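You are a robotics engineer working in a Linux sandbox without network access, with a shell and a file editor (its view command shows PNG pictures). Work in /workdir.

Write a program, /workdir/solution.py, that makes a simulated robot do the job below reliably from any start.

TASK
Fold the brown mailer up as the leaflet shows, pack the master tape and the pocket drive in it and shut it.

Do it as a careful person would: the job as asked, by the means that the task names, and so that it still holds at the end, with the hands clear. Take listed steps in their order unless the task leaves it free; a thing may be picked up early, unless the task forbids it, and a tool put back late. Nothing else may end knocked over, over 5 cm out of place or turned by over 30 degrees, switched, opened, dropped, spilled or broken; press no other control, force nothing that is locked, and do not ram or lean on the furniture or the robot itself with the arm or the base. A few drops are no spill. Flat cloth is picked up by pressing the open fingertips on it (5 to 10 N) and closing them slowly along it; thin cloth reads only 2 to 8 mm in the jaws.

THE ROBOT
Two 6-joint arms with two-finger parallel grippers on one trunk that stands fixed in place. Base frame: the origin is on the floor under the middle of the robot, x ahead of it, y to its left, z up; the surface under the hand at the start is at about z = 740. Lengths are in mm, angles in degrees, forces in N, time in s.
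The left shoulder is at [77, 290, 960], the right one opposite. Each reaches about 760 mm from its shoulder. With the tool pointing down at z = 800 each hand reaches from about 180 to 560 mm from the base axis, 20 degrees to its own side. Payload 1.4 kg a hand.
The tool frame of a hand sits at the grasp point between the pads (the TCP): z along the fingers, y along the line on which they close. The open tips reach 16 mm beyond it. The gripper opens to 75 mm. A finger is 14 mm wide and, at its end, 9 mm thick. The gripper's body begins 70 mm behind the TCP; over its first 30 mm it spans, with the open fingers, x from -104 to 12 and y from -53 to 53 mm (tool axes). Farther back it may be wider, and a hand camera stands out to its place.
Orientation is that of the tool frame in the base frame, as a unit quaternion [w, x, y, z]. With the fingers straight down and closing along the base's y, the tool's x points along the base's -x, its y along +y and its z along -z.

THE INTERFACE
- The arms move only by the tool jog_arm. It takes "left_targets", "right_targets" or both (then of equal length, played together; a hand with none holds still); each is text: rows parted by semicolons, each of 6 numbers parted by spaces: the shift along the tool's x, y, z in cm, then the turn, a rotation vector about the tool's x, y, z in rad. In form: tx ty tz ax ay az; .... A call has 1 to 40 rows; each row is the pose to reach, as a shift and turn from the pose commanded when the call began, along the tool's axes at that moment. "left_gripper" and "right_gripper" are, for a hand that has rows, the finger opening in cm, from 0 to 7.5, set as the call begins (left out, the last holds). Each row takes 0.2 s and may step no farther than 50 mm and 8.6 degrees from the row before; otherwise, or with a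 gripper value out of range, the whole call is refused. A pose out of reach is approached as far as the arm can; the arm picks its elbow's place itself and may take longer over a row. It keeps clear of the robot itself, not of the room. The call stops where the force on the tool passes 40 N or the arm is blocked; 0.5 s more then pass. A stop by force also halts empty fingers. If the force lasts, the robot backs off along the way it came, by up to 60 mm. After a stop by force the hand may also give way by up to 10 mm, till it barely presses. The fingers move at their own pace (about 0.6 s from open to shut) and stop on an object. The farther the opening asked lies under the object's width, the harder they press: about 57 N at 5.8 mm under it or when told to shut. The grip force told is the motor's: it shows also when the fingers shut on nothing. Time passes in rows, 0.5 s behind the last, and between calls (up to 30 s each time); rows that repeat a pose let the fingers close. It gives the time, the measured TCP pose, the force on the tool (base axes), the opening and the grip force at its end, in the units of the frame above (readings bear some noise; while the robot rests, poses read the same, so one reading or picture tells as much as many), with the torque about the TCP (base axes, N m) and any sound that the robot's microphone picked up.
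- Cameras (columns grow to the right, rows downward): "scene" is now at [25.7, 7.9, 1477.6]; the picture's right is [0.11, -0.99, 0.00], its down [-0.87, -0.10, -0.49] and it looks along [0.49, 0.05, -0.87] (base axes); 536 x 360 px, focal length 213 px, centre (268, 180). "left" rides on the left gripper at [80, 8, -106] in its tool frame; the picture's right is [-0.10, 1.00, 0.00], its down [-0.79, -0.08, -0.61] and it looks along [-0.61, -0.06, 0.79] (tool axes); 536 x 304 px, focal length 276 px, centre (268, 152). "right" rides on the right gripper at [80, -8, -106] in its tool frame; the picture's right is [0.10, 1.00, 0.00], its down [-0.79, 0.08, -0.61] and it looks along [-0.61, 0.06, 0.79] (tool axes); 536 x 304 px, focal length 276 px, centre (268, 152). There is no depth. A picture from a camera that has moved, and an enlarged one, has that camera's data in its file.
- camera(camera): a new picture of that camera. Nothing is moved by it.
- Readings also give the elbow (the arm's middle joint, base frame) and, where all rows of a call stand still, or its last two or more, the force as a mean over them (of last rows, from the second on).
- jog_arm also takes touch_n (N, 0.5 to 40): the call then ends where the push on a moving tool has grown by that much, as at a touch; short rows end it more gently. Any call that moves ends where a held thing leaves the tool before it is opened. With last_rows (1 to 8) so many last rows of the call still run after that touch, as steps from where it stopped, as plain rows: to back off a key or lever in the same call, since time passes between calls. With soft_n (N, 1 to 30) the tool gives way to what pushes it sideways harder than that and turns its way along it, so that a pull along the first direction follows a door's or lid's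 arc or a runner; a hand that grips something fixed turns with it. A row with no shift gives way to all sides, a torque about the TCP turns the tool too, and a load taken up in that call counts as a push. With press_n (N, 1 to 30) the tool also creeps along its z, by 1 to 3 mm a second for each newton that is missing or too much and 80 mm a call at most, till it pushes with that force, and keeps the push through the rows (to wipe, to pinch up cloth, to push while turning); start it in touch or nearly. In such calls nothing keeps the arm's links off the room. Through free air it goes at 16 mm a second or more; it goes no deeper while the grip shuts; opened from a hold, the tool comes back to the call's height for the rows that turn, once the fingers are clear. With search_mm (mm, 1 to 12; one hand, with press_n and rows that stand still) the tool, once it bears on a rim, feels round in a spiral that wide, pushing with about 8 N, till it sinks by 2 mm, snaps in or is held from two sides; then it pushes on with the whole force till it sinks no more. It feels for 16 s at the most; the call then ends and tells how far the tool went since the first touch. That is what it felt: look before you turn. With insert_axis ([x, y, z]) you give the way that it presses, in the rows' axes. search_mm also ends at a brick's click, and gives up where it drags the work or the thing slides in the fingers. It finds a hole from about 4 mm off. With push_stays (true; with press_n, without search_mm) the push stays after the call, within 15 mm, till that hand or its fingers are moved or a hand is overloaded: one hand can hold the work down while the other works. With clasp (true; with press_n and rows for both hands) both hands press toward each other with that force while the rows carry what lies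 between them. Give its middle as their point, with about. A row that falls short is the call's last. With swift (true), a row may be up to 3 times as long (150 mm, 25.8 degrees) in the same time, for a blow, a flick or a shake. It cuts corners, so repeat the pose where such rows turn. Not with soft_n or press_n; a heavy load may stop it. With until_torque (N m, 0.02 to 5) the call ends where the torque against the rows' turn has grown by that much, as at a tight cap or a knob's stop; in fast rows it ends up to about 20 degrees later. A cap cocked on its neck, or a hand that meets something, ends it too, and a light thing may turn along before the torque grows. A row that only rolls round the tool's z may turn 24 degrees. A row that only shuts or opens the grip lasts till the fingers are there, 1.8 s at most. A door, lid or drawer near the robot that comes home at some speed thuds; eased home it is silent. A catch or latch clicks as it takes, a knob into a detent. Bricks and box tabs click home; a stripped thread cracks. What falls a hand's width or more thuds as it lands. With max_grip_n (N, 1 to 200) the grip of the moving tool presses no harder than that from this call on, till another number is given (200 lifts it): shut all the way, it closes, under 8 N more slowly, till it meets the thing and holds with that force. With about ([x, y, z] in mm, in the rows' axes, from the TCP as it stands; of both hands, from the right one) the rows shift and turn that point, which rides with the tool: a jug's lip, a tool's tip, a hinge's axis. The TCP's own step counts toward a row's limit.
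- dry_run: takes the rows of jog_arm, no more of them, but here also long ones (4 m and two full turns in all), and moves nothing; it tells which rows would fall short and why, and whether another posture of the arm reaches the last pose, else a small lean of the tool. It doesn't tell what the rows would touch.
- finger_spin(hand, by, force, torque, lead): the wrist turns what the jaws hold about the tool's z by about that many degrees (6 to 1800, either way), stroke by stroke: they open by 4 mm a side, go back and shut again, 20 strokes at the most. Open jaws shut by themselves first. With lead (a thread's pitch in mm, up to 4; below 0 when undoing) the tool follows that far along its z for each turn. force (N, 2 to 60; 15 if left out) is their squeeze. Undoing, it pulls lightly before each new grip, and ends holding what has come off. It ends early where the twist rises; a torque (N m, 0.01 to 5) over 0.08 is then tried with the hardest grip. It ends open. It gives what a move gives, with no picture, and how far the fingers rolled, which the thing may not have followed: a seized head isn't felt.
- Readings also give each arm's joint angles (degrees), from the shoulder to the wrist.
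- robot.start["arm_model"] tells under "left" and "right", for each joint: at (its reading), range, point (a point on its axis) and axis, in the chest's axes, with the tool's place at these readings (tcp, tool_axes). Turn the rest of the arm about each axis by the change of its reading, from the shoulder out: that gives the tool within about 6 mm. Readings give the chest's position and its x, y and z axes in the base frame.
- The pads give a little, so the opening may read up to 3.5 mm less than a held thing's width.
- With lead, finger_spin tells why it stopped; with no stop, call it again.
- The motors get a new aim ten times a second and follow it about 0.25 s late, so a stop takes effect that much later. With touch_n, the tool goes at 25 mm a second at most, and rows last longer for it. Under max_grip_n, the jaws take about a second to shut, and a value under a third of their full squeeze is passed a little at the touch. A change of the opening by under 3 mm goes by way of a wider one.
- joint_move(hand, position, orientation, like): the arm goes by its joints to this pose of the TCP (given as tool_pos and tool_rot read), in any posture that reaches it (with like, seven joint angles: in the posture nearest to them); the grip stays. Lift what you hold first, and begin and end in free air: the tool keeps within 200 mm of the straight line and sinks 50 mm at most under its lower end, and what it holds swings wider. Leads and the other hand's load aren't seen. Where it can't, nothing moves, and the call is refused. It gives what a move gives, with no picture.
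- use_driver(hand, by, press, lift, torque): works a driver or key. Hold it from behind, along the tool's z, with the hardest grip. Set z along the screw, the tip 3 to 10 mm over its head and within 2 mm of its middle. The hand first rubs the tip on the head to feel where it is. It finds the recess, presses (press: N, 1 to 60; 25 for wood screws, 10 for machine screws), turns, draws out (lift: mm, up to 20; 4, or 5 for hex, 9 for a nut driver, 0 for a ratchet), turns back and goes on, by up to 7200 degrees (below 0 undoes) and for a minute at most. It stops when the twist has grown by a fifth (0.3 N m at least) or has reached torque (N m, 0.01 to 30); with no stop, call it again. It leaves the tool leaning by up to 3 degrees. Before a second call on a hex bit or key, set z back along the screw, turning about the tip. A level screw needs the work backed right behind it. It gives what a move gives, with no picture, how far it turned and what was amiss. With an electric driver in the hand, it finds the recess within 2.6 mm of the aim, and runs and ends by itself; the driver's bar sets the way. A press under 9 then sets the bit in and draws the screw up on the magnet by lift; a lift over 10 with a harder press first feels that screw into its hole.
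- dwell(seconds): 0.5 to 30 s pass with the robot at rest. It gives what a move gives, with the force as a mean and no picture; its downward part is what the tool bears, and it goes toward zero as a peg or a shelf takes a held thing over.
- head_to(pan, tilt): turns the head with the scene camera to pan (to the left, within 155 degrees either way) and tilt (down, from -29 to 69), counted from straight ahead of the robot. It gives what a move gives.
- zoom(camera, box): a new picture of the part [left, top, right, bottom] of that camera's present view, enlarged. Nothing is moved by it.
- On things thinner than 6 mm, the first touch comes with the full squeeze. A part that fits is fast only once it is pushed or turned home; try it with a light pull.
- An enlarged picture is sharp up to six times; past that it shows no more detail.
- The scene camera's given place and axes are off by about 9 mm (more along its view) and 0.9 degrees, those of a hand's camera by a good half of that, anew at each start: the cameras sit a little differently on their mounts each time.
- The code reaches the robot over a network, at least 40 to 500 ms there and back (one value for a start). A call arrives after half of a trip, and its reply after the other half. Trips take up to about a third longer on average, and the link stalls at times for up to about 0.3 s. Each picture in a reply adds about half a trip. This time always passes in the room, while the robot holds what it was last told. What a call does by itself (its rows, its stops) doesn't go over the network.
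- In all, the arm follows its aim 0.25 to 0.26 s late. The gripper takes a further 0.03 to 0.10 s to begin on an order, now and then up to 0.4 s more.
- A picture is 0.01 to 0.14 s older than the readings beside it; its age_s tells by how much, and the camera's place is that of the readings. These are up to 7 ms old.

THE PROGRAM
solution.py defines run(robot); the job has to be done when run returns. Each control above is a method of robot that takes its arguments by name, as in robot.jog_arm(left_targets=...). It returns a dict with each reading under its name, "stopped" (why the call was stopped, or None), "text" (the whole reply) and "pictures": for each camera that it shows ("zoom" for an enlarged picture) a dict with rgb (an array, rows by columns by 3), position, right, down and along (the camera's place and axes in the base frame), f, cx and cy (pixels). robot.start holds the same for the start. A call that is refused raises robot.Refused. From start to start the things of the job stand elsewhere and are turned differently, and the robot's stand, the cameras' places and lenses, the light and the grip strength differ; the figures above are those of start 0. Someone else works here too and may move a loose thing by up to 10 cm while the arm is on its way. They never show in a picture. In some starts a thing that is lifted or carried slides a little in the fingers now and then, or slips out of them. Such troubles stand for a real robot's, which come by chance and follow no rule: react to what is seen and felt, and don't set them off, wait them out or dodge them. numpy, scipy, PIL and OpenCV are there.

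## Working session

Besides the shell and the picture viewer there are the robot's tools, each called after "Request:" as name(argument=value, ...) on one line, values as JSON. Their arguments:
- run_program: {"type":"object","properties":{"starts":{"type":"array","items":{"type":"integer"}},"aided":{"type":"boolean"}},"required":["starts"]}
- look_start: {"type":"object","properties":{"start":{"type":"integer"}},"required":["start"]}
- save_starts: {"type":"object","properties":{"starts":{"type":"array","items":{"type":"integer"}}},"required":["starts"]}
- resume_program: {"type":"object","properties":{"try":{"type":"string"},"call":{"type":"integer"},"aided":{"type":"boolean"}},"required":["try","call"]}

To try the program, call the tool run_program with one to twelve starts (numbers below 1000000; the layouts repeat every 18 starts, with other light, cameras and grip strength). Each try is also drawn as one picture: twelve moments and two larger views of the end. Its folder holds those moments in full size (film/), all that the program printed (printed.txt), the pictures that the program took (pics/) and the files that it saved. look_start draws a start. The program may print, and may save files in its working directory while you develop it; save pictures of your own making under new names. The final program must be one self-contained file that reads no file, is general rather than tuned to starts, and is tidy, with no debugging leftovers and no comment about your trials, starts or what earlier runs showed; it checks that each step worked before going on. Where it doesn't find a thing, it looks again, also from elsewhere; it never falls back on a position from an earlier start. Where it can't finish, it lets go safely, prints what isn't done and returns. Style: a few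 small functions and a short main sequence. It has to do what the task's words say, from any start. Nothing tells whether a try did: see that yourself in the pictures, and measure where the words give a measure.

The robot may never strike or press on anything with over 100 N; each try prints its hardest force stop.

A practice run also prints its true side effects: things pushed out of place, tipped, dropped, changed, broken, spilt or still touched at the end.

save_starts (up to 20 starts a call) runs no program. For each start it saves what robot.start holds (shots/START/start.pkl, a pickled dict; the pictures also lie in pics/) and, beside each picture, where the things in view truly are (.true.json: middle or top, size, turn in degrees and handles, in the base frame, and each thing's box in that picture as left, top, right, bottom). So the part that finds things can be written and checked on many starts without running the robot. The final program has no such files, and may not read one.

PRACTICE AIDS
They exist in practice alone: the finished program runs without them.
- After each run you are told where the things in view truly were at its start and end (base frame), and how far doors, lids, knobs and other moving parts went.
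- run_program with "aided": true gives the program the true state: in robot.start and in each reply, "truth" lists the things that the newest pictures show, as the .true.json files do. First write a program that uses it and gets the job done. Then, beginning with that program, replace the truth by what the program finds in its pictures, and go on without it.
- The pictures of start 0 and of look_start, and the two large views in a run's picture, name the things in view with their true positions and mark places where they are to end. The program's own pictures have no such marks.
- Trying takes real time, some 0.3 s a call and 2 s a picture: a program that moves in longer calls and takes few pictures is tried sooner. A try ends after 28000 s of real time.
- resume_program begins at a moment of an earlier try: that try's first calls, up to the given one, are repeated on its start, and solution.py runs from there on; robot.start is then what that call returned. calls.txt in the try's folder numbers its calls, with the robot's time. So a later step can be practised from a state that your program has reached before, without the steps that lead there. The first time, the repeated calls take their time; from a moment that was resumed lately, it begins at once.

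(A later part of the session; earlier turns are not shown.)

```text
truly, at the start (base frame, mm): brown mailer middle [417.0, 43.0, 742.0], turned -104.0 degrees; master tape middle [460.0, -287.0, 748.0], turned -110.0 degrees; brown mailer inside top [421.0, 42.0, 743.0], turned -104.0 degrees; pocket drive middle [560.0, -127.0, 750.0], turned 159.0 degrees; green synth lead middle [378.0, 512.0, 743.0]; green plug middle [473.0, 491.0, 746.0], turned -90.0 degrees; red synth lead middle [378.0, 601.0, 743.0]; green plug middle [473.0, 533.0, 746.0], turned -90.0 degrees; brown mailer right inner wall middle [373.0, -133.0, 742.0], turned to -0.0 degrees (shut 90.0, open 0.0); brown mailer right wall top middle [381.0, -101.0, 742.0], turned to -0.0 degrees (shut 90.0, open 0.0); red plug middle [473.0, 580.0, 746.0], turned -90.0 degrees; brown mailer right front ear middle [314.0, -37.0, 742.0], turned to -0.0 degrees (shut 90.0, open 0.0); brown mailer right outer wall middle [389.0, -68.0, 742.0], turned to -0.0 degrees (shut 90.0, open 0.0); red plug middle [473.0, 622.0, 746.0], turned -90.0 degrees; white plug middle [474.0, 669.0, 746.0], turned -90.0 degrees; brown mailer right back ear middle [470.0, -76.0, 742.0], turned to -0.0 degrees (shut 90.0, open 0.0)
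truly, at the end (base frame, mm): brown mailer middle [394.0, 10.0, 741.0], turned -91.0 degrees; brown mailer inside top [398.0, 10.0, 743.0], turned -91.0 degrees; pocket drive middle [400.0, 10.0, 768.0], turned -91.0 degrees; brown mailer left wall top middle [395.0, 91.0, 803.0], turned to 80.0 degrees (shut 90.0, open 0.0); brown mailer right wall top middle [393.0, -70.0, 803.0], turned to 79.1 degrees (shut 90.0, open 0.0); brown mailer left front ear middle [365.0, 91.0, 771.0], turned to 89.8 degrees (shut 90.0, open 0.0); brown mailer left outer wall middle [395.0, 94.0, 772.0], turned to 89.6 degrees (shut 90.0, open 0.0); brown mailer left inner wall middle [395.0, 87.0, 774.0], turned to 99.2 degrees (shut 90.0, open 0.0); brown mailer right front ear middle [364.0, -69.0, 771.0], turned to 89.8 degrees (shut 90.0, open 0.0); brown mailer left lid wing middle [396.0, 78.0, 778.0], turned to 101.3 degrees (shut 90.0, open 0.0); brown mailer right outer wall middle [393.0, -73.0, 772.0], turned to 89.7 degrees (shut 90.0, open 0.0); brown mailer left back ear middle [423.0, 90.0, 770.0], turned to 89.5 degrees (shut 90.0, open 0.0); brown mailer right inner wall middle [393.0, -66.0, 774.0], turned to 100.1 degrees (shut 90.0, open 0.0); brown mailer right lid wing middle [395.0, -58.0, 778.0], turned to 99.8 degrees (shut 90.0, open 0.0); brown mailer right back ear middle [421.0, -70.0, 770.0], turned to 89.5 degrees (shut 90.0, open 0.0); brown mailer lid middle [394.0, 10.0, 800.0], turned to 91.6 degrees (shut 90.0, open 0.0)
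truly, parts that move: brown mailer right inner wall turns from 90 (shut) to 0 (open) degrees: -0 at the start, -0.1 to 112.1 on the way, 100.1 at the end; brown mailer right wall top turns from 90 (shut) to 0 (open) degrees: -0 at the start, -0.4 to 94.7 on the way, 79.1 at the end; brown mailer right front ear turns from 90 (shut) to 0 (open) degrees: -0 at the start, -17.1 to 170.8 on the way, 89.8 at the end; brown mailer right outer wall turns from 90 (shut) to 0 (open) degrees: -0 at the start, -0.1 to 90.6 on the way, 89.7 at the end; brown mailer right back ear turns from 90 (shut) to 0 (open) degrees: -0 at the start, -0 to 147 on the way, 89.5 at the end; brown mailer left front ear turns from 90 (shut) to 0 (open) degrees: 0 at the start, -17.1 to 169.4 on the way, 89.8 at the end; brown mailer left inner wall turns from 90 (shut) to 0 (open) degrees: -0 at the start, -0 to 111.2 on the way, 99.2 at the end; brown mailer left wall top turns from 90 (shut) to 0 (open) degrees: -0 at the start, -0 to 95 on the way, 80 at the end

start 157: the program ran to its end; ended at 871 s after 378 calls; force stops 0; side effects: none; picture: runs/056_start157/film.png
truly, at the start (base frame, mm): brown mailer middle [320.0, -25.0, 741.0], turned -101.0 degrees; master tape middle [331.0, -332.0, 748.0], turned -162.0 degrees; brown mailer inside top [324.0, -26.0, 743.0], turned -101.0 degrees; pocket drive middle [508.0, -202.0, 750.0], turned 137.0 degrees; brown mailer front wall middle [240.0, -10.0, 741.0], turned to 0.0 degrees (shut 90.0, open 0.0); brown mailer left front ear middle [260.0, 91.0, 741.0], turned to -0.0 degrees (shut 90.0, open 0.0); brown mailer left outer wall middle [341.0, 87.0, 741.0], turned to -0.0 degrees (shut 90.0, open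 0.0); brown mailer left wall top middle [348.0, 120.0, 741.0], turned to 0.0 degrees (shut 90.0, open 0.0); brown mailer back wall middle [401.0, -40.0, 742.0], turned to 0.0 degrees (shut 90.0, open 0.0); brown mailer right front ear middle [222.0, -110.0, 741.0], turned to -0.0 degrees (shut 90.0, open 0.0); brown mailer right inner wall middle [286.0, -202.0, 741.0], turned to -0.0 degrees (shut 90.0, open 0.0); brown mailer left back ear middle [418.0, 61.0, 741.0], turned to 0.0 degrees (shut 90.0, open 0.0); brown mailer left inner wall middle [354.0, 153.0, 741.0], turned to 0.0 degrees (shut 90.0, open 0.0); brown mailer right outer wall middle [299.0, -137.0, 741.0], turned to -0.0 degrees (shut 90.0, open 0.0); brown mailer right wall top middle [292.0, -170.0, 741.0], turned to -0.0 degrees (shut 90.0, open 0.0); brown mailer right back ear middle [380.0, -141.0, 742.0], turned to -0.0 degrees (shut 90.0, open 0.0)
truly, at the end (base frame, mm): brown mailer middle [392.0, 22.0, 741.0], turned -89.0 degrees; brown mailer inside top [396.0, 22.0, 743.0], turned -89.0 degrees; pocket drive middle [397.0, 20.0, 768.0], turned -90.0 degrees; brown mailer left wall top middle [390.0, 102.0, 803.0], turned to 79.9 degrees (shut 90.0, open 0.0); brown mailer left front ear middle [361.0, 101.0, 771.0], turned to 89.7 degrees (shut 90.0, open 0.0); brown mailer left outer wall middle [390.0, 105.0, 772.0], turned to 89.6 degrees (shut 90.0, open 0.0); brown mailer left inner wall middle [390.0, 98.0, 774.0], turned to 99.3 degrees (shut 90.0, open 0.0); brown mailer left lid wing middle [392.0, 89.0, 778.0], turned to 101.6 degrees (shut 90.0, open 0.0); brown mailer right wall top middle [393.0, -59.0, 803.0], turned to 78.4 degrees (shut 90.0, open 0.0); brown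 mailer left back ear middle [418.0, 102.0, 770.0], turned to 89.5 degrees (shut 90.0, open 0.0); green synth lead middle [328.0, 462.0, 743.0]; brown mailer right outer wall middle [394.0, -62.0, 772.0], turned to 89.7 degrees (shut 90.0, open 0.0); green plug middle [423.0, 441.0, 746.0], turned -90.0 degrees; brown mailer right inner wall middle [393.0, -55.0, 774.0], turned to 100.8 degrees (shut 90.0, open 0.0); brown mailer right lid wing middle [395.0, -47.0, 778.0], turned to 99.3 degrees (shut 90.0, open 0.0); brown mailer right back ear middle [422.0, -58.0, 770.0], turned to 89.5 degrees (shut 90.0, open 0.0)
truly, parts that move: brown mailer front wall turns from 90 (shut) to 0 (open) degrees: 0 at the start, 0 to 144.7 on the way, 89.4 at the end; brown mailer left front ear turns from 90 (shut) to 0 (open) degrees: -0 at the start, -18.1 to 169 on the way, 89.7 at the end; brown mailer left outer wall turns from 90 (shut) to 0 (open) degrees: -0 at the start, -0.1 to 90.4 on the way, 89.6 at the end; brown mailer left wall top turns from 90 (shut) to 0 (open) degrees: 0 at the start, 0 to 95.5 on the way, 79.9 at the end; brown mailer back wall turns from 90 (shut) to 0 (open) degrees: 0 at the start, 0 to 91.3 on the way, 91.1 at the end; brown mailer right front ear turns from 90 (shut) to 0 (open) degrees: -0 at the start, -18.1 to 170 on the way, 89.8 at the end; brown mailer right inner wall turns from 90 (shut) to 0 (open) degrees: -0 at the start, -0.2 to 112.2 on the way, 100.8 at the end; brown mailer left back ear turns from 90 (shut) to 0 (open) degrees: 0 at the start, -0.1 to 134.8 on the way, 89.5 at the end

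start 158: the program ran to its end; ended at 941 s after 444 calls; force stops 0; side effects: none; picture: runs/056_start158/film.png
truly, at the start (base frame, mm): brown mailer middle [364.0, 100.0, 742.0], turned 28.0 degrees; master tape middle [298.0, -122.0, 748.0], turned 127.0 degrees; brown mailer inside top [362.0, 104.0, 743.0], turned 28.0 degrees; pocket drive middle [498.0, -187.0, 748.0], turned 101.0 degrees; brown mailer back wall middle [326.0, 173.0, 742.0], turned to -0.1 degrees (shut 90.0, open 0.0); brown mailer left back ear middle [235.0, 124.0, 742.0], turned to -0.0 degrees (shut 90.0, open 0.0); brown mailer left outer wall middle [262.0, 48.0, 742.0], turned to -0.0 degrees (shut 90.0, open 0.0); brown mailer left front ear middle [310.0, -18.0, 742.0], turned to -0.0 degrees (shut 90.0, open 0.0); brown mailer lid middle [288.0, 244.0, 742.0], turned to -0.0 degrees (shut 90.0, open 0.0); brown mailer left lid wing middle [205.0, 201.0, 742.0], turned to -0.0 degrees (shut 90.0, open 0.0); brown mailer left wall top middle [232.0, 32.0, 742.0], turned to -0.0 degrees (shut 90.0, open 0.0); brown mailer right back ear middle [417.0, 219.0, 742.0], turned to -0.0 degrees (shut 90.0, open 0.0); brown mailer front wall middle [401.0, 28.0, 742.0], turned to -0.0 degrees (shut 90.0, open 0.0); brown mailer left inner wall middle [203.0, 17.0, 742.0], turned to -0.0 degrees (shut 90.0, open 0.0); brown mailer right outer wall middle [465.0, 153.0, 742.0], turned to -0.0 degrees (shut 90.0, open 0.0); brown mailer right lid wing middle [372.0, 288.0, 742.0], turned to -0.0 degrees (shut 90.0, open 0.0)
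truly, at the end (base frame, mm): brown mailer middle [394.0, 27.0, 741.0], turned -84.0 degrees; master tape middle [312.0, -351.0, 748.0], turned 126.0 degrees; brown mailer inside top [398.0, 27.0, 743.0], turned -84.0 degrees; pocket drive middle [482.0, -246.0, 748.0], turned 99.0 degrees; brown mailer left lid wing middle [455.0, 127.0, 851.0], turned to 10.2 degrees (shut 90.0, open 0.0); brown mailer left inner wall middle [376.0, 207.0, 742.0], turned to -0.0 degrees (shut 90.0, open 0.0); brown mailer left wall top middle [380.0, 174.0, 742.0], turned to 0.0 degrees (shut 90.0, open 0.0); brown mailer left front ear middle [355.0, 101.0, 772.0], turned to 96.0 degrees (shut 90.0, open 0.0); brown mailer right wall top middle [407.0, -94.0, 793.0], turned to 34.9 degrees (shut 90.0, open 0.0); brown mailer left outer wall middle [383.0, 140.0, 742.0], turned to 0.2 degrees (shut 90.0, open 0.0); brown mailer left back ear middle [422.0, 112.0, 775.0], turned to 83.7 degrees (shut 90.0, open 0.0); brown mailer right inner wall middle [404.0, -67.0, 806.0], turned to 73.3 degrees (shut 90.0, open 0.0); brown mailer right outer wall middle [405.0, -75.0, 766.0], turned to 51.4 degrees (shut 90.0, open 0.0); brown mailer right front ear middle [371.0, -57.0, 772.0], turned to 85.8 degrees (shut 90.0, open 0.0); brown mailer right lid wing middle [478.0, -59.0, 850.0], turned to -1.2 degrees (shut 90.0, open 0.0); brown mailer tuck flap middle [483.0, 36.0, 925.0], turned to -0.2 degrees (shut 90.0, open 0.0)
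truly, parts that move: brown mailer back wall turns from 90 (shut) to 0 (open) degrees: -0.1 at the start, -0.1 to 92.2 on the way, 80.6 at the end; brown mailer left back ear turns from 90 (shut) to 0 (open) degrees: -0 at the start, -1 to 147.8 on the way, 83.7 at the end; brown mailer left outer wall turns from 90 (shut) to 0 (open) degrees: -0 at the start, -0 to 0.9 on the way, 0.2 at the end; brown mailer left front ear turns from 90 (shut) to 0 (open) degrees: -0 at the start, -16.6 to 168 on the way, 96 at the end; brown mailer lid turns from 90 (shut) to 0 (open) degrees: -0 at the start, -3.6 to 8.7 on the way, 1.4 at the end; brown mailer left lid wing turns from 90 (shut) to 0 (open) degrees: -0 at the start, -1.5 to 49.4 on the way, 10.2 at the end; brown mailer left wall top turns from 90 (shut) to 0 (open) degrees: -0 at the start, -0 to 0.1 on the way, 0 at the end; brown mailer right back ear turns from 90 (shut) to 0 (open) degrees: -0 at the start, -1 to 150.1 on the way, 87.7 at the end

start 159: the program ran to its end; ended at 958 s after 454 calls; force stops 0; side effects: none; picture: runs/056_start159/film.png
truly, at the start (base frame, mm): brown mailer middle [367.0, 123.0, 742.0], turned -22.0 degrees; master tape middle [579.0, -128.0, 748.0], turned 136.0 degrees; brown mailer inside top [369.0, 127.0, 743.0], turned -22.0 degrees; pocket drive middle [557.0, 59.0, 751.0], turned -160.0 degrees; brown mailer left back ear middle [302.0, 236.0, 741.0], turned to 0.0 degrees (shut 90.0, open 0.0); brown mailer back wall middle [398.0, 199.0, 741.0], turned to 0.0 degrees (shut 90.0, open 0.0); brown mailer left outer wall middle [262.0, 165.0, 742.0], turned to -0.0 degrees (shut 90.0, open 0.0); brown mailer left lid wing middle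 [340.0, 309.0, 741.0], turned to 0.0 degrees (shut 90.0, open 0.0); brown mailer left wall top middle [230.0, 178.0, 741.0], turned to -0.0 degrees (shut 90.0, open 0.0); brown mailer lid middle [428.0, 274.0, 741.0], turned to -0.0 degrees (shut 90.0, open 0.0); brown mailer left inner wall middle [199.0, 190.0, 741.0], turned to -0.0 degrees (shut 90.0, open 0.0); brown mailer left front ear middle [242.0, 86.0, 742.0], turned to -0.0 degrees (shut 90.0, open 0.0); brown mailer front wall middle [337.0, 47.0, 742.0], turned to -0.0 degrees (shut 90.0, open 0.0); brown mailer right back ear middle [492.0, 160.0, 741.0], turned to 0.0 degrees (shut 90.0, open 0.0); brown mailer tuck flap middle [456.0, 345.0, 741.0], turned to -0.0 degrees (shut 90.0, open 0.0); brown mailer right lid wing middle [515.0, 239.0, 741.0], turned to 0.0 degrees (shut 90.0, open 0.0)
truly, at the end (base frame, mm): brown mailer middle [378.0, 30.0, 741.0], turned -89.0 degrees; brown mailer inside top [382.0, 30.0, 743.0], turned -89.0 degrees; pocket drive middle [382.0, 29.0, 768.0], turned -87.0 degrees; brown mailer left wall top middle [377.0, 110.0, 803.0], turned to 81.0 degrees (shut 90.0, open 0.0); brown mailer left outer wall middle [377.0, 113.0, 772.0], turned to 89.6 degrees (shut 90.0, open 0.0); brown mailer left inner wall middle [377.0, 106.0, 774.0], turned to 98.2 degrees (shut 90.0, open 0.0); brown mailer left lid wing middle [379.0, 98.0, 778.0], turned to 101.1 degrees (shut 90.0, open 0.0); brown mailer left back ear middle [405.0, 111.0, 770.0], turned to 89.5 degrees (shut 90.0, open 0.0); brown mailer right wall top middle [380.0, -50.0, 803.0], turned to 80.6 degrees (shut 90.0, open 0.0); brown mailer right front ear middle [351.0, -51.0, 771.0], turned to 89.7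 degrees (shut 90.0, open 0.0); brown mailer right outer wall middle [380.0, -54.0, 772.0], turned to 89.6 degrees (shut 90.0, open 0.0); brown mailer right inner wall middle [380.0, -47.0, 774.0], turned to 98.6 degrees (shut 90.0, open 0.0); brown mailer lid middle [379.0, 30.0, 800.0], turned to 91.9 degrees (shut 90.0, open 0.0); brown mailer right lid wing middle [382.0, -38.0, 778.0], turned to 99.9 degrees (shut 90.0, open 0.0); brown mailer front wall middle [327.0, 29.0, 772.0], turned to 89.6 degrees (shut 90.0, open 0.0); brown mailer tuck flap middle [330.0, 29.0, 771.0], turned to 87.7 degrees (shut 90.0, open 0.0)
truly, parts that move: brown mailer left back ear turns from 90 (shut) to 0 (open) degrees: 0 at the start, -0.4 to 148.4 on the way, 89.5 at the end; brown mailer back wall turns from 90 (shut) to 0 (open) degrees: 0 at the start, -0.1 to 91.4 on the way, 90.8 at the end; brown mailer left outer wall turns from 90 (shut) to 0 (open) degrees: -0 at the start, -0 to 90.4 on the way, 89.6 at the end; brown mailer left lid wing turns from 90 (shut) to 0 (open) degrees: 0 at the start, -25.6 to 172 on the way, 101.1 at the end; brown mailer left wall top turns from 90 (shut) to 0 (open) degrees: -0 at the start, -0 to 99.1 on the way, 81 at the end; brown mailer lid turns from 90 (shut) to 0 (open) degrees: -0 at the start, -3.9 to 91.9 on the way, 91.9 at the end; brown mailer left inner wall turns from 90 (shut) to 0 (open) degrees: -0 at the start, -0 to 112 on the way, 98.2 at the end; brown mailer left front ear turns from 90 (shut) to 0 (open) degrees: -0 at the start, -20.9 to 169.6 on the way, 89.7 at the end
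```

```bash
cd /workdir; for d in runs/056_start*; do echo == $d; grep -E '^(FAILED|GAVE|DONE|end)|leant|passed its limit' $d/log.txt | cut -c1-260; done; python3 dev/t9.py 056
```

```text
== runs/056_start144
STOPPED stopped in row 11 (right hand): the force on the tool passed its limit at 40 N (the readings are from after the stop); the commanded pose is now the measured one
FAILED a move was stopped #65 t=205 box [416   1 742] -32/0  R [ -33.7 -119.8    1.2] F [-0. -0.  0.] op 0.0 L [-83.3 135.8   3.5] F [ 0. -0. -0.] op 0.0
end       #403 t=1009 box [396  16 741] -93/0 fw=90? bw=90? l=93? tf=87? llw=102 rlw=94
DONE
== runs/056_start145
end       #388 t=858 box [387  19 741] -90/0 fw=89? bw=91? l=92? tf=88? llw=100 rlw=100
DONE
== runs/056_start146
end       #394 t=895 box [394  20 741] -90/0 fw=90? bw=90? l=92? tf=87? llw=101 rlw=99
DONE
== runs/056_start147
FAILED the right wall is caught #255 t=605 box [383  46 742] -91/0  R [76.6 -8.  79.8] F [ 0.2 -0.5  1.1] op 61.9 L [-59.1  50.   89.1] F [  0.9   1.5 -15.2] op 2.1
STOPPED stopped in row 7 (right hand): the force on the tool passed its limit at 40 N (the readings are from after the stop); the commanded pose is now the measured one
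FAILED a move was stopped #336 t=756 box [386  48 741] -91/0  R [288.8 120.6  -4.7] F [ 0.  0. -0.] op 74.5 L [-215.1  -72.5  187.6] F [ 0. -0.  0.] op 45.2
end       #521 t=1160 box [398  12 741] -91/0 fw=90? bw=91? l=92? tf=88? llw=101 rlw=100
DONE
== runs/056_start149
end       #425 t=961 box [395  17 741] -91/0 fw=90? bw=91? l=92? tf=88? llw=102 rlw=102
DONE
== runs/056_start150
FAILED the right wall is caught #211 t=486 box [377  19 742] -90/0  R [136.5 -11.8 101. ] F [ 0.1 -0.1  0.4] op 61.8 L [-56.3  53.   92.7] F [ -0.1  -0.4 -15.2] op 2.0
end       #396 t=886 box [387  15 741] -90/0 fw=89? bw=91? l=92? tf=88? llw=101 rlw=99
DONE
== runs/056_start151
end       #402 t=867 box [402  30 741] -90/0 fw=90? bw=91? l=92? tf=88? llw=101 rlw=102?
DONE
== runs/056_start152
end       #396 t=841 box [399  26 741] -88/0 fw=90? bw=91? l=92? tf=88? llw=101 rlw=101?
DONE
== runs/056_start153
end       #380 t=862 box [394  10 741] -91/0 fw=89? bw=91? l=92? tf=88? llw=101 rlw=100
DONE
== runs/056_start157
end       #377 t=869 box [392  22 741] -89/0 fw=89? bw=91? l=92? tf=88? llw=102 rlw=99?
DONE
== runs/056_start158
FAILED the right wall is caught #285 t=656 box [399  21 742] -89/0  R [ 82.8 -10.7  89.6] F [-0.3 -0.   0. ] op 61.8 L [-57.3  55.6  84.9] F [ -1.   -0.7 -14.6] op 2.1
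FAILED the right wall is caught #314 t=714 box [399  18 742] -89/0  R [129.2 -12.3  99.9] F [ 0.2 -0.5  1.2] op 61.8 L [-59.2  56.1  89.3] F [ -0.6  -0.5 -15.1] op 2.3
FAILED the right wall is caught #436 t=927 box [398  24 742] -89/0  R [128.5  -8.4  76.1] F [-0.3  0.1 -0.3] op 62.7 L [-56.2  55.6  86.5] F [ -0.9  -0.6 -14.9] op 2.3
GAVE UP Failed could not fold the right wall
== runs/056_start159
end       #453 t=957 box [378  30 741] -89/0 fw=90? bw=91? l=92 tf=88? llw=101 rlw=100
DONE
056_144  touchz -3.3 heldT0 y47 err[-4.3 4.4] z21 wt95.1 fw86 bw90 wt68.5 x-78 y-15 z21 lean7.0 op12.6 wt69.0 70.4 74.6 79.2 n5
056_149  touchz -3.1 heldT3 y55 err[-4.4 2.3] z18 wt96.0 fw86 bw87 wt69.0 x-79 y-14 z20 lean6.9 op13.2 wt69.1 71.9 78.3 80.0 n4
056_146  touchz -2.1 heldT2 y54 err[-2.1 2.9] z19 wt96.3 fw86 bw87 wt68.4 x-79 y-13 z21 lean6.6 op12.8 wt69.2 72.3 79.8 n3
056_152  touchz -5.4 heldT0 y52 err[2.3 -9.2] z19 wt95.3 fw88 bw86 wt69.2 x-82 y-13 z23 lean7.8 op13.2 wt69.2 73.6 79.8 n3
056_147  touchz -2.7 heldT2 y53 err[0.2 7.6] z25 wt94.1 fw88 bw85 wt66.4 x-76 y-16 z23 lean7.1 op13.3 wt69.1 74.2 79.9 n3
056_159  touchz -2.8 heldT2 y54 err[14.1 -3.3] z22 wt96.7 fw90 bw88 wt68.0 x-81 y-12 z25 lean8.3 op13.8 wt68.9 73.8 80.0 n3
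056_157  touchz -3.5 heldT1 y51 err[1.4 -2.1] z18 wt93.7 fw85 bw87 wt68.3 x-82 y-13 z21 lean7.7 op13.1 wt69.1 72.4 80.1 n3
056_151  touchz -2.6 heldT0 y54 err[1.8 -3.6] z22 wt94.0 fw85 bw90 wt69.1 x-79 y-14 z22 lean7.8 op14.2 wt69.5 73.6 80.2 n3
056_145  touchz -1.9 heldT1 y52 err[-0.7 -2.8] z19 wt95.2 fw86 bw87 wt68.3 x-80 y-14 z20 lean7.5 op13.9 wt69.7 73.4 80.4 n3
056_150  touchz -2.6 heldT1 y54 err[5.3 -1.1] z19 wt94.5 fw85 bw86 wt68.1 x-81 y-13 z21 lean7.4 op13.6 wt68.9 73.3 80.9 n3
056_153  touchz -4.0 heldT1 y53 err[-4.8 -1.8] z20 wt92.7 fw85 bw85 wt68.8 x-78 y-18 z20 lean7.0 op13.3 wt69.5 72.7 80.9 n3
```

```bash
cd /workdir; cat src/p_fold.py; cat src/n_step.py
```

```text
class Flap:
    """A wall of the mailer, and the point of an edge by which a hand raises it."""

    def __init__(self, name, side, pivot, edge, moment):
        self.name, self.side = name, side
        self.pivot = vec(*pivot, 1.5)
        self.radius = np.linalg.norm(vec(*edge, 1.5) - self.pivot)
        self.out = (vec(*edge, 1.5) - self.pivot) / self.radius
        self.force = moment / self.radius

    def along(self, angle):
        return self.out * cos(angle) + Z * sin(angle)

    def normal(self, angle):
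        return Z * cos(angle) - self.out * sin(angle)

    def edge(self, angle):
        return self.pivot + self.radius * self.along(angle)

    def behind(self, angle, overlap):
        """Where the fingertips are when they lie against the flap, so far below its edge."""
        point = self.edge(angle) - overlap * self.along(max(angle, 90)) + 8 * self.out
        return np.maximum(point, (-np.inf, -np.inf, 3))


def break_crease(job, flap, R, top, squeeze, slant=(0, 0, 0)):
    """Slides the shut fingers over the table against the edge of a flat wall and lifts it by friction."""
    side, out = flap.side, flap.out
    beside = flap.edge(0) + 14 * out + 3 * Z
    job.go(side, at(beside + 70 * Z, R), at(beside + 10 * Z, R), speed=220, grip=0)
    job.go(side, at(beside - 6 * Z, R), at(beside - 6 * Z, R, -3.5 * Z), speed=40)
    start = job.now(side).p - 6 * out
    job.go(side, *[at(start, R, -share * min(squeeze[1][0], 7.5) * (out + slant) - 3.5 * Z) for share in np.linspace(.3, 1, 8)])
    offset = job.now(side).p - flap.edge(0)
    report(job, 'touch', ini(flap.name), side, -side)
    if abs(offset @ out - 7) > 9:
        raise Failed('the fingers missed the edge of the ' + flap.name)
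    way = [at(flap.edge(a) + offset, R, flap.force * min(1, a / 8) * flap.normal(a) - np.interp(a, *squeeze) * (flap.along(a) + slant))
           for a in (0, 3, *np.arange(top, 6, -10)[::-1])]
    job.go(side, *way, speed=flap.radius * .8)
    report(job, 'lift', ini(flap.name), side, -side)
    job.go(side, at(job.now(side).p + 8 * out, R), at(flap.edge(top / 2) + 25 * out + 12 * Z, R), speed=150)


def push_over(job, flap, stance, top, overlap, last):
    """Gets behind a wall that has begun to rise, pushes it on to the top angle and holds it there. Stance gives the hand's rotation at each angle."""
    side, start = flap.side, job.angle[flap.name]
    first = flap.behind(start, overlap) + 14 * flap.out
    job.go(side, at(first + 10 * flap.out + (overlap + 20) * Z, stance(start)), at(first, stance(start)), speed=220, grip=0)
    way = [at(flap.behind(a, overlap), stance(a), flap.force * np.interp(a, [start, start + 12], [0, 1])
              * (np.interp(a, [start, start * 1.5 + 25], [0, 1]) * flap.normal(a) - np.interp(a, [35, 50, 80], [.8, .6, 0]) * flap.along(a)))
           for a in np.linspace(start, top, 14)]
    job.go(side, *way, at(flap.behind(top, overlap), stance(top), last * flap.force * flap.normal(top)), speed=flap.radius)
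    job.hands.dwell(7)
    report(job, 'over', ini(flap.name) + ' l llw', side, -side)
    job.go(side, *[at(flap.behind(a, overlap), stance(a)) for a in np.linspace(top - 10, 65, 6)], at(flap.behind(62, -25), stance(62)), speed=200)
    report(job, 'rest', ini(flap.name) + ' l llw', side, -side)


def raise_front(job):
    flap = Flap('front wall', 1, (26, -51.5), (26, -112.3), 265)
    if job.angle[flap.name] < 8:
        hold(job, -1, (0, 22), hand(-1, near=-33, roll=90), (0, -4, -18))
        break_crease(job, flap, hand(1, roll=-90), 50, ([15, 50], [8, 7.5]))
    else:
        hold(job, -1, (-10, 62), hand(-1, near=-33, roll=90), (0, -3, -15))
        push_over(job, flap, lambda angle: hand(1, 10, 15, -90), 148, 13, 2.8)


def raise_back(job):
    """The half-raised lid outweighs the floor and tips it, so its angle is measured with the floor held down."""
    flap = Flap('back wall', -1, (-92, 51.5), (-92, 199), 265)
    if job.angle[flap.name] < 35:
        hold(job, 1, (-20, 5), hand(1, out=30, roll=60), (0, 3, -18))
        look(job, {flap.name: (0, 40)})
        for enough in 12, 12, 7, 6:
            if job.angle[flap.name] >= enough:
                break
            break_crease(job, flap, hand(-1, roll=71), 55, ([15, 50], [8, 5]), -.3 * X)
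            make_way(job, -1)
            look(job, {flap.name: (0, 40)})
        lift_off(job, 1)
    if job.angle[flap.name] >= 6:
        hold(job, 1, (141, 0), hand(1, out=33, near=21), (0, 0, -18))
        push_over(job, flap, lambda angle: hand(-1, np.interp(angle, [105, 145], [39, 15]), roll=85), 145, 18, 1.3)
        job.go(1, at(job.now(1).p + 100 * Z, job.now(1).R), speed=200)


EAR_STANCES = {'back': ([0, 60, 100], [(42, 10, -25), (45, 16, -30), (45, 28, -30)]),
               'front': ([0, 60, 130], [(40, 18, 100), (45, 15, 90), (45, 8, 80)])}


def fold_ear(job, side, end):
    """Pushes an ear round low down, so that its wall stays upright."""
    name, toward = '%s %s ear' % (NAME[side], end), 1 if end == 'back' else -1

    def behind(angle, gap=10, radius=36, force=0):
        frame = panel_frames({**job.angle, name: angle})[name]
        knots, stances = EAR_STANCES[end]
        R = hand(side, *(np.interp(angle, knots, column) for column in zip(*stances)))
        return at(frame((side * (80 + radius), toward * 65, -gap)), R, force * frame.R @ Z)
    start = job.angle[name]
    first = behind(start, 22, 85)[0]
    job.go(side, at(first.p + 70 * Z, first.R), at(first.p, first.R), behind(start, 22), speed=200, grip=0)
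    job.go(side, *[behind(a, force=np.interp(a - start, [0, 15], [0, 3])) for a in np.linspace(start, 146, 14)], speed=45)
    job.hands.dwell(3)
    report(job, 'ear', ini(name) + ' fw bw', side, -side)
    last = behind(146)[0]
    job.go(side, behind(125), behind(110), at(behind(110)[0].p + (side * 45, 0, 70), last.R), speed=150)
    report(job, 'rest', ini(name) + ' fw bw', side, -side)


def fold_ears(job, side):
    place_tray(job, side)
    grip_front(job, -side)
    report(job, 'grip', 'fw', -side)
    for end in ('back', 'front'):
        if job.angle['%s %s ear' % (NAME[side], end)] < 68:
            fold_ear(job, side, end)


def by_finger(side, point, R, opening, push=(0, 0, 0)):
    """The waypoint that puts the middle of one finger's tip on a point: the inner finger, or the front one if the hand is rolled."""
    return at(point + R @ (0, -side * (opening / 2 + 4), 4), R, push)


def side_parts(side):
    return [NAME[side] + part for part in (' outer wall', ' wall top', ' inner wall')]


def behind_strip(side, outer, bend, across=0., along=0., gap=5):
    """The waypoint that lays the inner finger on the end of a side flap whose two upper creases share the bend."""
    parts, slope = side_parts(side), outer + bend
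    frame = panel_frames(dict(zip(parts, (outer, bend / 2, bend / 2))))[parts[2]]
    lean, near = np.interp(slope, [60, 130, 180, 240], [0, 15, 15, 0]), np.interp(slope, [40, 100], [0, 32])
    point = frame((side * 209.5, np.interp(slope, [40, 120], [-20, -13]), -1.5)) - turn(-side * Y, max(slope, 90 - lean)) @ (side * 20, 0, gap)
    return by_finger(side, np.maximum(point, (-np.inf, -np.inf, 8)), hand(side, lean, near), 62, frame.R @ (-side * along, 0, across))


def stand_up(job, side, outer, bend):
    """Pushes a side flap that is half rolled upright with the outer finger, and rolls it on with the inner one."""
    R, flap = hand(side, 42, 30), Flap(None, side, (side * 83.3, -13), (side * 140, -13), 170)
    way = [by_finger(-side, flap.edge(a) - 6 * flap.normal(a), R, 40, flap.force * flap.normal(a) * (a > outer)) for a in np.linspace(outer - 5, 96, 7)]
    job.go(side, at(way[0][0](-70 * Z), R), way[0], speed=220, grip=40)
    for finger, push in (behind_strip(side, 90, b, 3.3, -2) for b in (bend, 125)):
        way.append(by_finger(side, finger((0, side * 35, -4)), hand(side, 20, 32), 40, push))
    job.go(side, *way, speed=60)
    report(job, 'stood', ' '.join(map(ini, side_parts(side))), side)


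def roll_over(job, side):
    """Pushes a half-raised side flap up, over the ears and down with one finger, while the other comes to lie outside."""
    names = ' '.join(map(ini, side_parts(side)))
    outer, top, inner = (job.angle[name] for name in side_parts(side))
    bend, first = top + inner, behind_strip(side, outer, top + inner, gap=20)[0]
    if bend > 75:
        stand_up(job, side, outer, bend)
        steps, bend = [(90, 128, 3.3, -2)] * 2, 128
    else:
        job.go(side, at(first.p + (side * 10, 0, 60), first.R), at(first.p, first.R), speed=220, grip=62)
        steps = [(o, bend + np.interp(o - outer, [0, 20], [0, 22]), np.interp(o - outer, [0, 15], [.5, 1.7]), np.interp(o + bend, [30, 70], [2, 0]))
                 for o in np.linspace(outer, 90, 7)]
    steps += [(90, b, 3.3, np.interp(b, [90, 130], [0, -2])) for b in np.linspace(min(bend + 22, 130), 152, 9)[1:]]
    for i in range(0, len(steps), 5):
        job.go(side, *(behind_strip(side, *step) for step in steps[i:i + 5]), speed=70, grip=62)
        report(job, 'roll %d %d' % steps[i + 4][:2], names + ' fw bw l llw', side)
        if side * (job.now(side).p - behind_strip(side, *steps[i + 4])[0].p)[0] > 8.5 or np.linalg.norm(job.hands.arm[side].force()) > 10:
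            job.go(side, *(behind_strip(side, *step[:2]) for step in steps[i + 3::-2]), at(first.p, first.R), speed=70)
            raise Failed('the %s wall is caught' % NAME[side])


def rock(job, side, squeeze):
    """Grips the double wall and leans inward. The fingers roll on it, and the inner one draws the inner wall down."""
    R, clicks, x = hand(side, 0, 32), job.hands.clicks, job.now(side).p[0]
    job.hands.grip(side, 14)
    job.go(side, at((x, -10, 25), R))
    job.hands.grip(side, 0, squeeze)
    point = job.now(side).p
    for angle in 0, 4.5, 9, 13, 17, 20:
        if job.hands.clicks == clicks:
            job.go(side, *[at(point, turn(Y, -side * angle) @ R, (side * angle * squeeze / 80, 0, -12))] * 2, speed=30)
            report(job, 'rock %g %.0f' % (squeeze, angle), ' '.join(map(ini, side_parts(side))), side)
    job.go(side, at(job.now(side).p, job.now(side).R))
    job.hands.grip(side, 16)
    job.go(side, at(point, R))


def latch(job, side):
    """Squeezes the double wall shut, and works the inner wall down till its tab clicks into the slot."""
    names = ' '.join(map(ini, side_parts(side))) + ' fw bw'
    R, clicks = hand(side, 0, 32), job.hands.clicks
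    job.go(side, *[at((side * 84, -10, 26), R, -6 * Z)] * 2, grip=46)
    job.go(side, at((side * 79, -10, job.now(side).p[2]), R))
    report(job, 'deep', names, side)
    for squeeze in 20, 20, 12, 30:
        if job.hands.clicks > clicks:
            break
        set_upright(job, -side, 15, (2, 3))
        if job.hands.grip(side, 0) > 11:
            report(job, 'jam', names, side)
            job.go(side, at(job.now(side).p, R, 4 * Z), at(job.now(side).p, R))
        report(job, 'shut', names + ' l', side, -side)
        if job.hands.clicks == clicks:
            rock(job, side, squeeze)


def flatten_wing(job):
    """Pushes back the wing by which the back wall was raised, as it would stand in the side flap's way."""
    R = hand(-1, 35, 10, 90)
    job.go(-1, at((-135, 5, 150), R), at((-108, 12, 118), R), speed=200, grip=0)
    job.go(-1, at((-108, 60, 118), R, 2.5 * Y), speed=60)
    report(job, 'flatten', 'llw l bw', -1)
    job.go(-1, at((-108, 25, 118), R), at((-150, 5, 140), R), speed=150)
    job.angle['left lid wing'] = -3
    report(job, 'flat', 'llw l bw', -1)


def raise_side(job, side):
    """Lifts a side flap off the table, and tells whether a finger fits under its end."""
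    names = side_parts(side)

    def risen():
        return panel_frames(job.angle)[names[2]]((side * 209.5, 0, 0))[2] >= 15
    for _ in range(3):
        if not risen():
            break_crease(job, Flap(names[0], side, (side * 83.3, -27), (side * 209.5, -27), 160), hand(side), 55, ([3, 15], [6, 3]))
            make_way(job, side)
            look(job, dict.fromkeys(names[:2], (0, 50)))
    return risen()


def fold_side(job, side):
    """One hand holds the mailer by its lid while the other rolls a side flap over the ears."""
    place_tray(job, side, side)
    grip_panel(job, -side, 'lid', (-side * 57, 51, 91), turn(X, -2) @ hand(-side, 55, 0, 90), 15)
    report(job, 'held', 'fw bw l', -side)
    if side < 0:
        flatten_wing(job)
        make_way(job, -1)
    look(job, {'back wall': (60, 100)})
    if job.angle['back wall'] < 78:
        raise Failed('the back wall is not upright')
    if raise_side(job, side):
        roll_over(job, side)
        clicks = job.hands.clicks
        try:
            latch(job, side)
        finally:
            job.hands.grip(side, 40)
            if job.hands.clicks == clicks:  # a loose inner wall would hook the finger
                job.go(side, *(behind_strip(side, *step) for step in ((90, 150), (90, 130), (80, 110), (60, 100), (45, 90, 0, 0, 25))), speed=60, grip=62)
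                report(job, 'backed', ' '.join(map(ini, side_parts(side))), side)


def fold_walls(job):
    attempt(job, 'raise the front wall', raise_front, lambda: job.angle['front wall'] > 74, {'front wall': (0, 100)}, 7)
    attempt(job, 'raise the back wall', raise_back, lambda: job.angle['back wall'] > 62, {'back wall': (0, 100), 'left lid wing': (0, 50)})
    mark(job, 'back')
    for side in NAME:
        ears = ['%s %s ear' % (NAME[side], end) for end in ('back', 'front')]
        attempt(job, 'fold the %s ears' % NAME[side], lambda job: fold_ears(job, side), lambda: min(job.angle[ear] for ear in ears) > 68,
                {'back wall': (56, 100), **dict.fromkeys(ears, (0, 110))}, 3)
    mark(job, 'ears')
    for side in NAME:
        parts = side_parts(side)
        attempt(job, 'fold the %s wall' % NAME[side], lambda job: fold_side(job, side), lambda: sum(job.angle[part] for part in parts) > 245,
                {'back wall': (56, 100), **dict.fromkeys(parts[:2], (2, 90))})
    mark(job, 'tray')


def hold(job, side, point, R, push=(0, 0, -18)):
    """Presses shut fingertips on the card."""
    point = vec(*point, 5)
    job.go(side, at(point + 85 * Z, R), at(point + 14 * Z, R), speed=220, grip=0)
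    job.go(side, at(point - 4 * Z, R), speed=60)
    job.go(side, at(job.now(side).p, R, push))


def grip_panel(job, side, name, point, R, force, angle=91):
    """Grips a panel that stands about upright, sets its wall to an angle and presses the mailer on the table by it."""
    upright = Frame(point, R)
    now = panel_frames(job.angle)[name] @ panel_frames({'front wall': angle, 'back wall': angle})[name].inverse() @ upright
    rolled = R @ turn(rotvec(R.T @ now.R) * (.3, 1, 1))  # the arm can't follow the whole slant of the lid
    job.go(side, *round_lid(job, side, Frame(now(-95 * Z), rolled)), speed=220, grip=75 if name == 'lid' else 56)
    job.go(side, at(now.p, rolled), speed=100)
    job.gripping.add(side)
    if not 1 < job.hands.grip(side, 0) < 8:
        raise Failed('the fingers missed the ' + name)
    job.go(side, at(upright.p + (job.now(side).p - now.p) * (1, 0, 1), R, -force * Z / 2), speed=50)
    job.go(side, at(job.now(side).p, R, -force * Z))
    job.angle[name.replace('lid', 'back wall')] = angle - 1


def set_upright(job, side, force, pulls=(2, 4, 4, 0)):
    """Draws the gripped lid forward. A back wall that leans out tips the mailer and lifts its ears."""
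    holder = job.now(side)
    job.go(side, *[at(holder.p - 5 * Y, holder.R, (0, -pull, -force)) for pull in pulls])


def grip_front(job, side, x=48, out=30, force=16):
    grip_panel(job, side, 'front wall', (side * x, -51, 35), hand(side, out, -1, 90), force)


def lift_off(job, *sides, height=110):
    """Takes the load off the hands, lets go and draws them back along the fingers."""
    for side in job.gripping & set(sides):
        job.go(side, at(job.now(side).p, job.now(side).R))
        job.hands.grip(side, 45)
        job.gripping.remove(side)
        job.go(side, at(job.now(side)(-70 * Z), job.now(side).R), speed=150)
    now = {side: job.now(side) for side in sides}
    job.both({side: [at(pose.p, pose.R), at(pose(-max(0, height - pose.p[2]) * Z), pose.R)] for side, pose in now.items()}, speed=200)


def withdraw(job):
    """Lets go and takes both hands clear, even if a move is stopped on the way."""
    for _ in range(3):
        with suppress(Failed):
            lift_off(job, *NAME)
            return make_way(job, *NAME)
    raise Failed('the hands are caught')


def try_once(job, step, unsure=None):
    """Runs a step as far as it goes, and looks at what it has done. Unsure names the angles that it changes, with their ranges."""
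    try:
        step(job)
    except Failed as trouble:
        report(job, 'FAILED %s' % trouble, '', 1, -1)
    withdraw(job)
    look_well(job, unsure)


def attempt(job, what, step, done, unsure=None, tries=5):
    """Repeats a step till a new picture shows that it has worked."""
    for _ in range(tries):
        if done():
            return
        try_once(job, step, unsure)
    if not done():
        raise Failed('could not ' + what)
```

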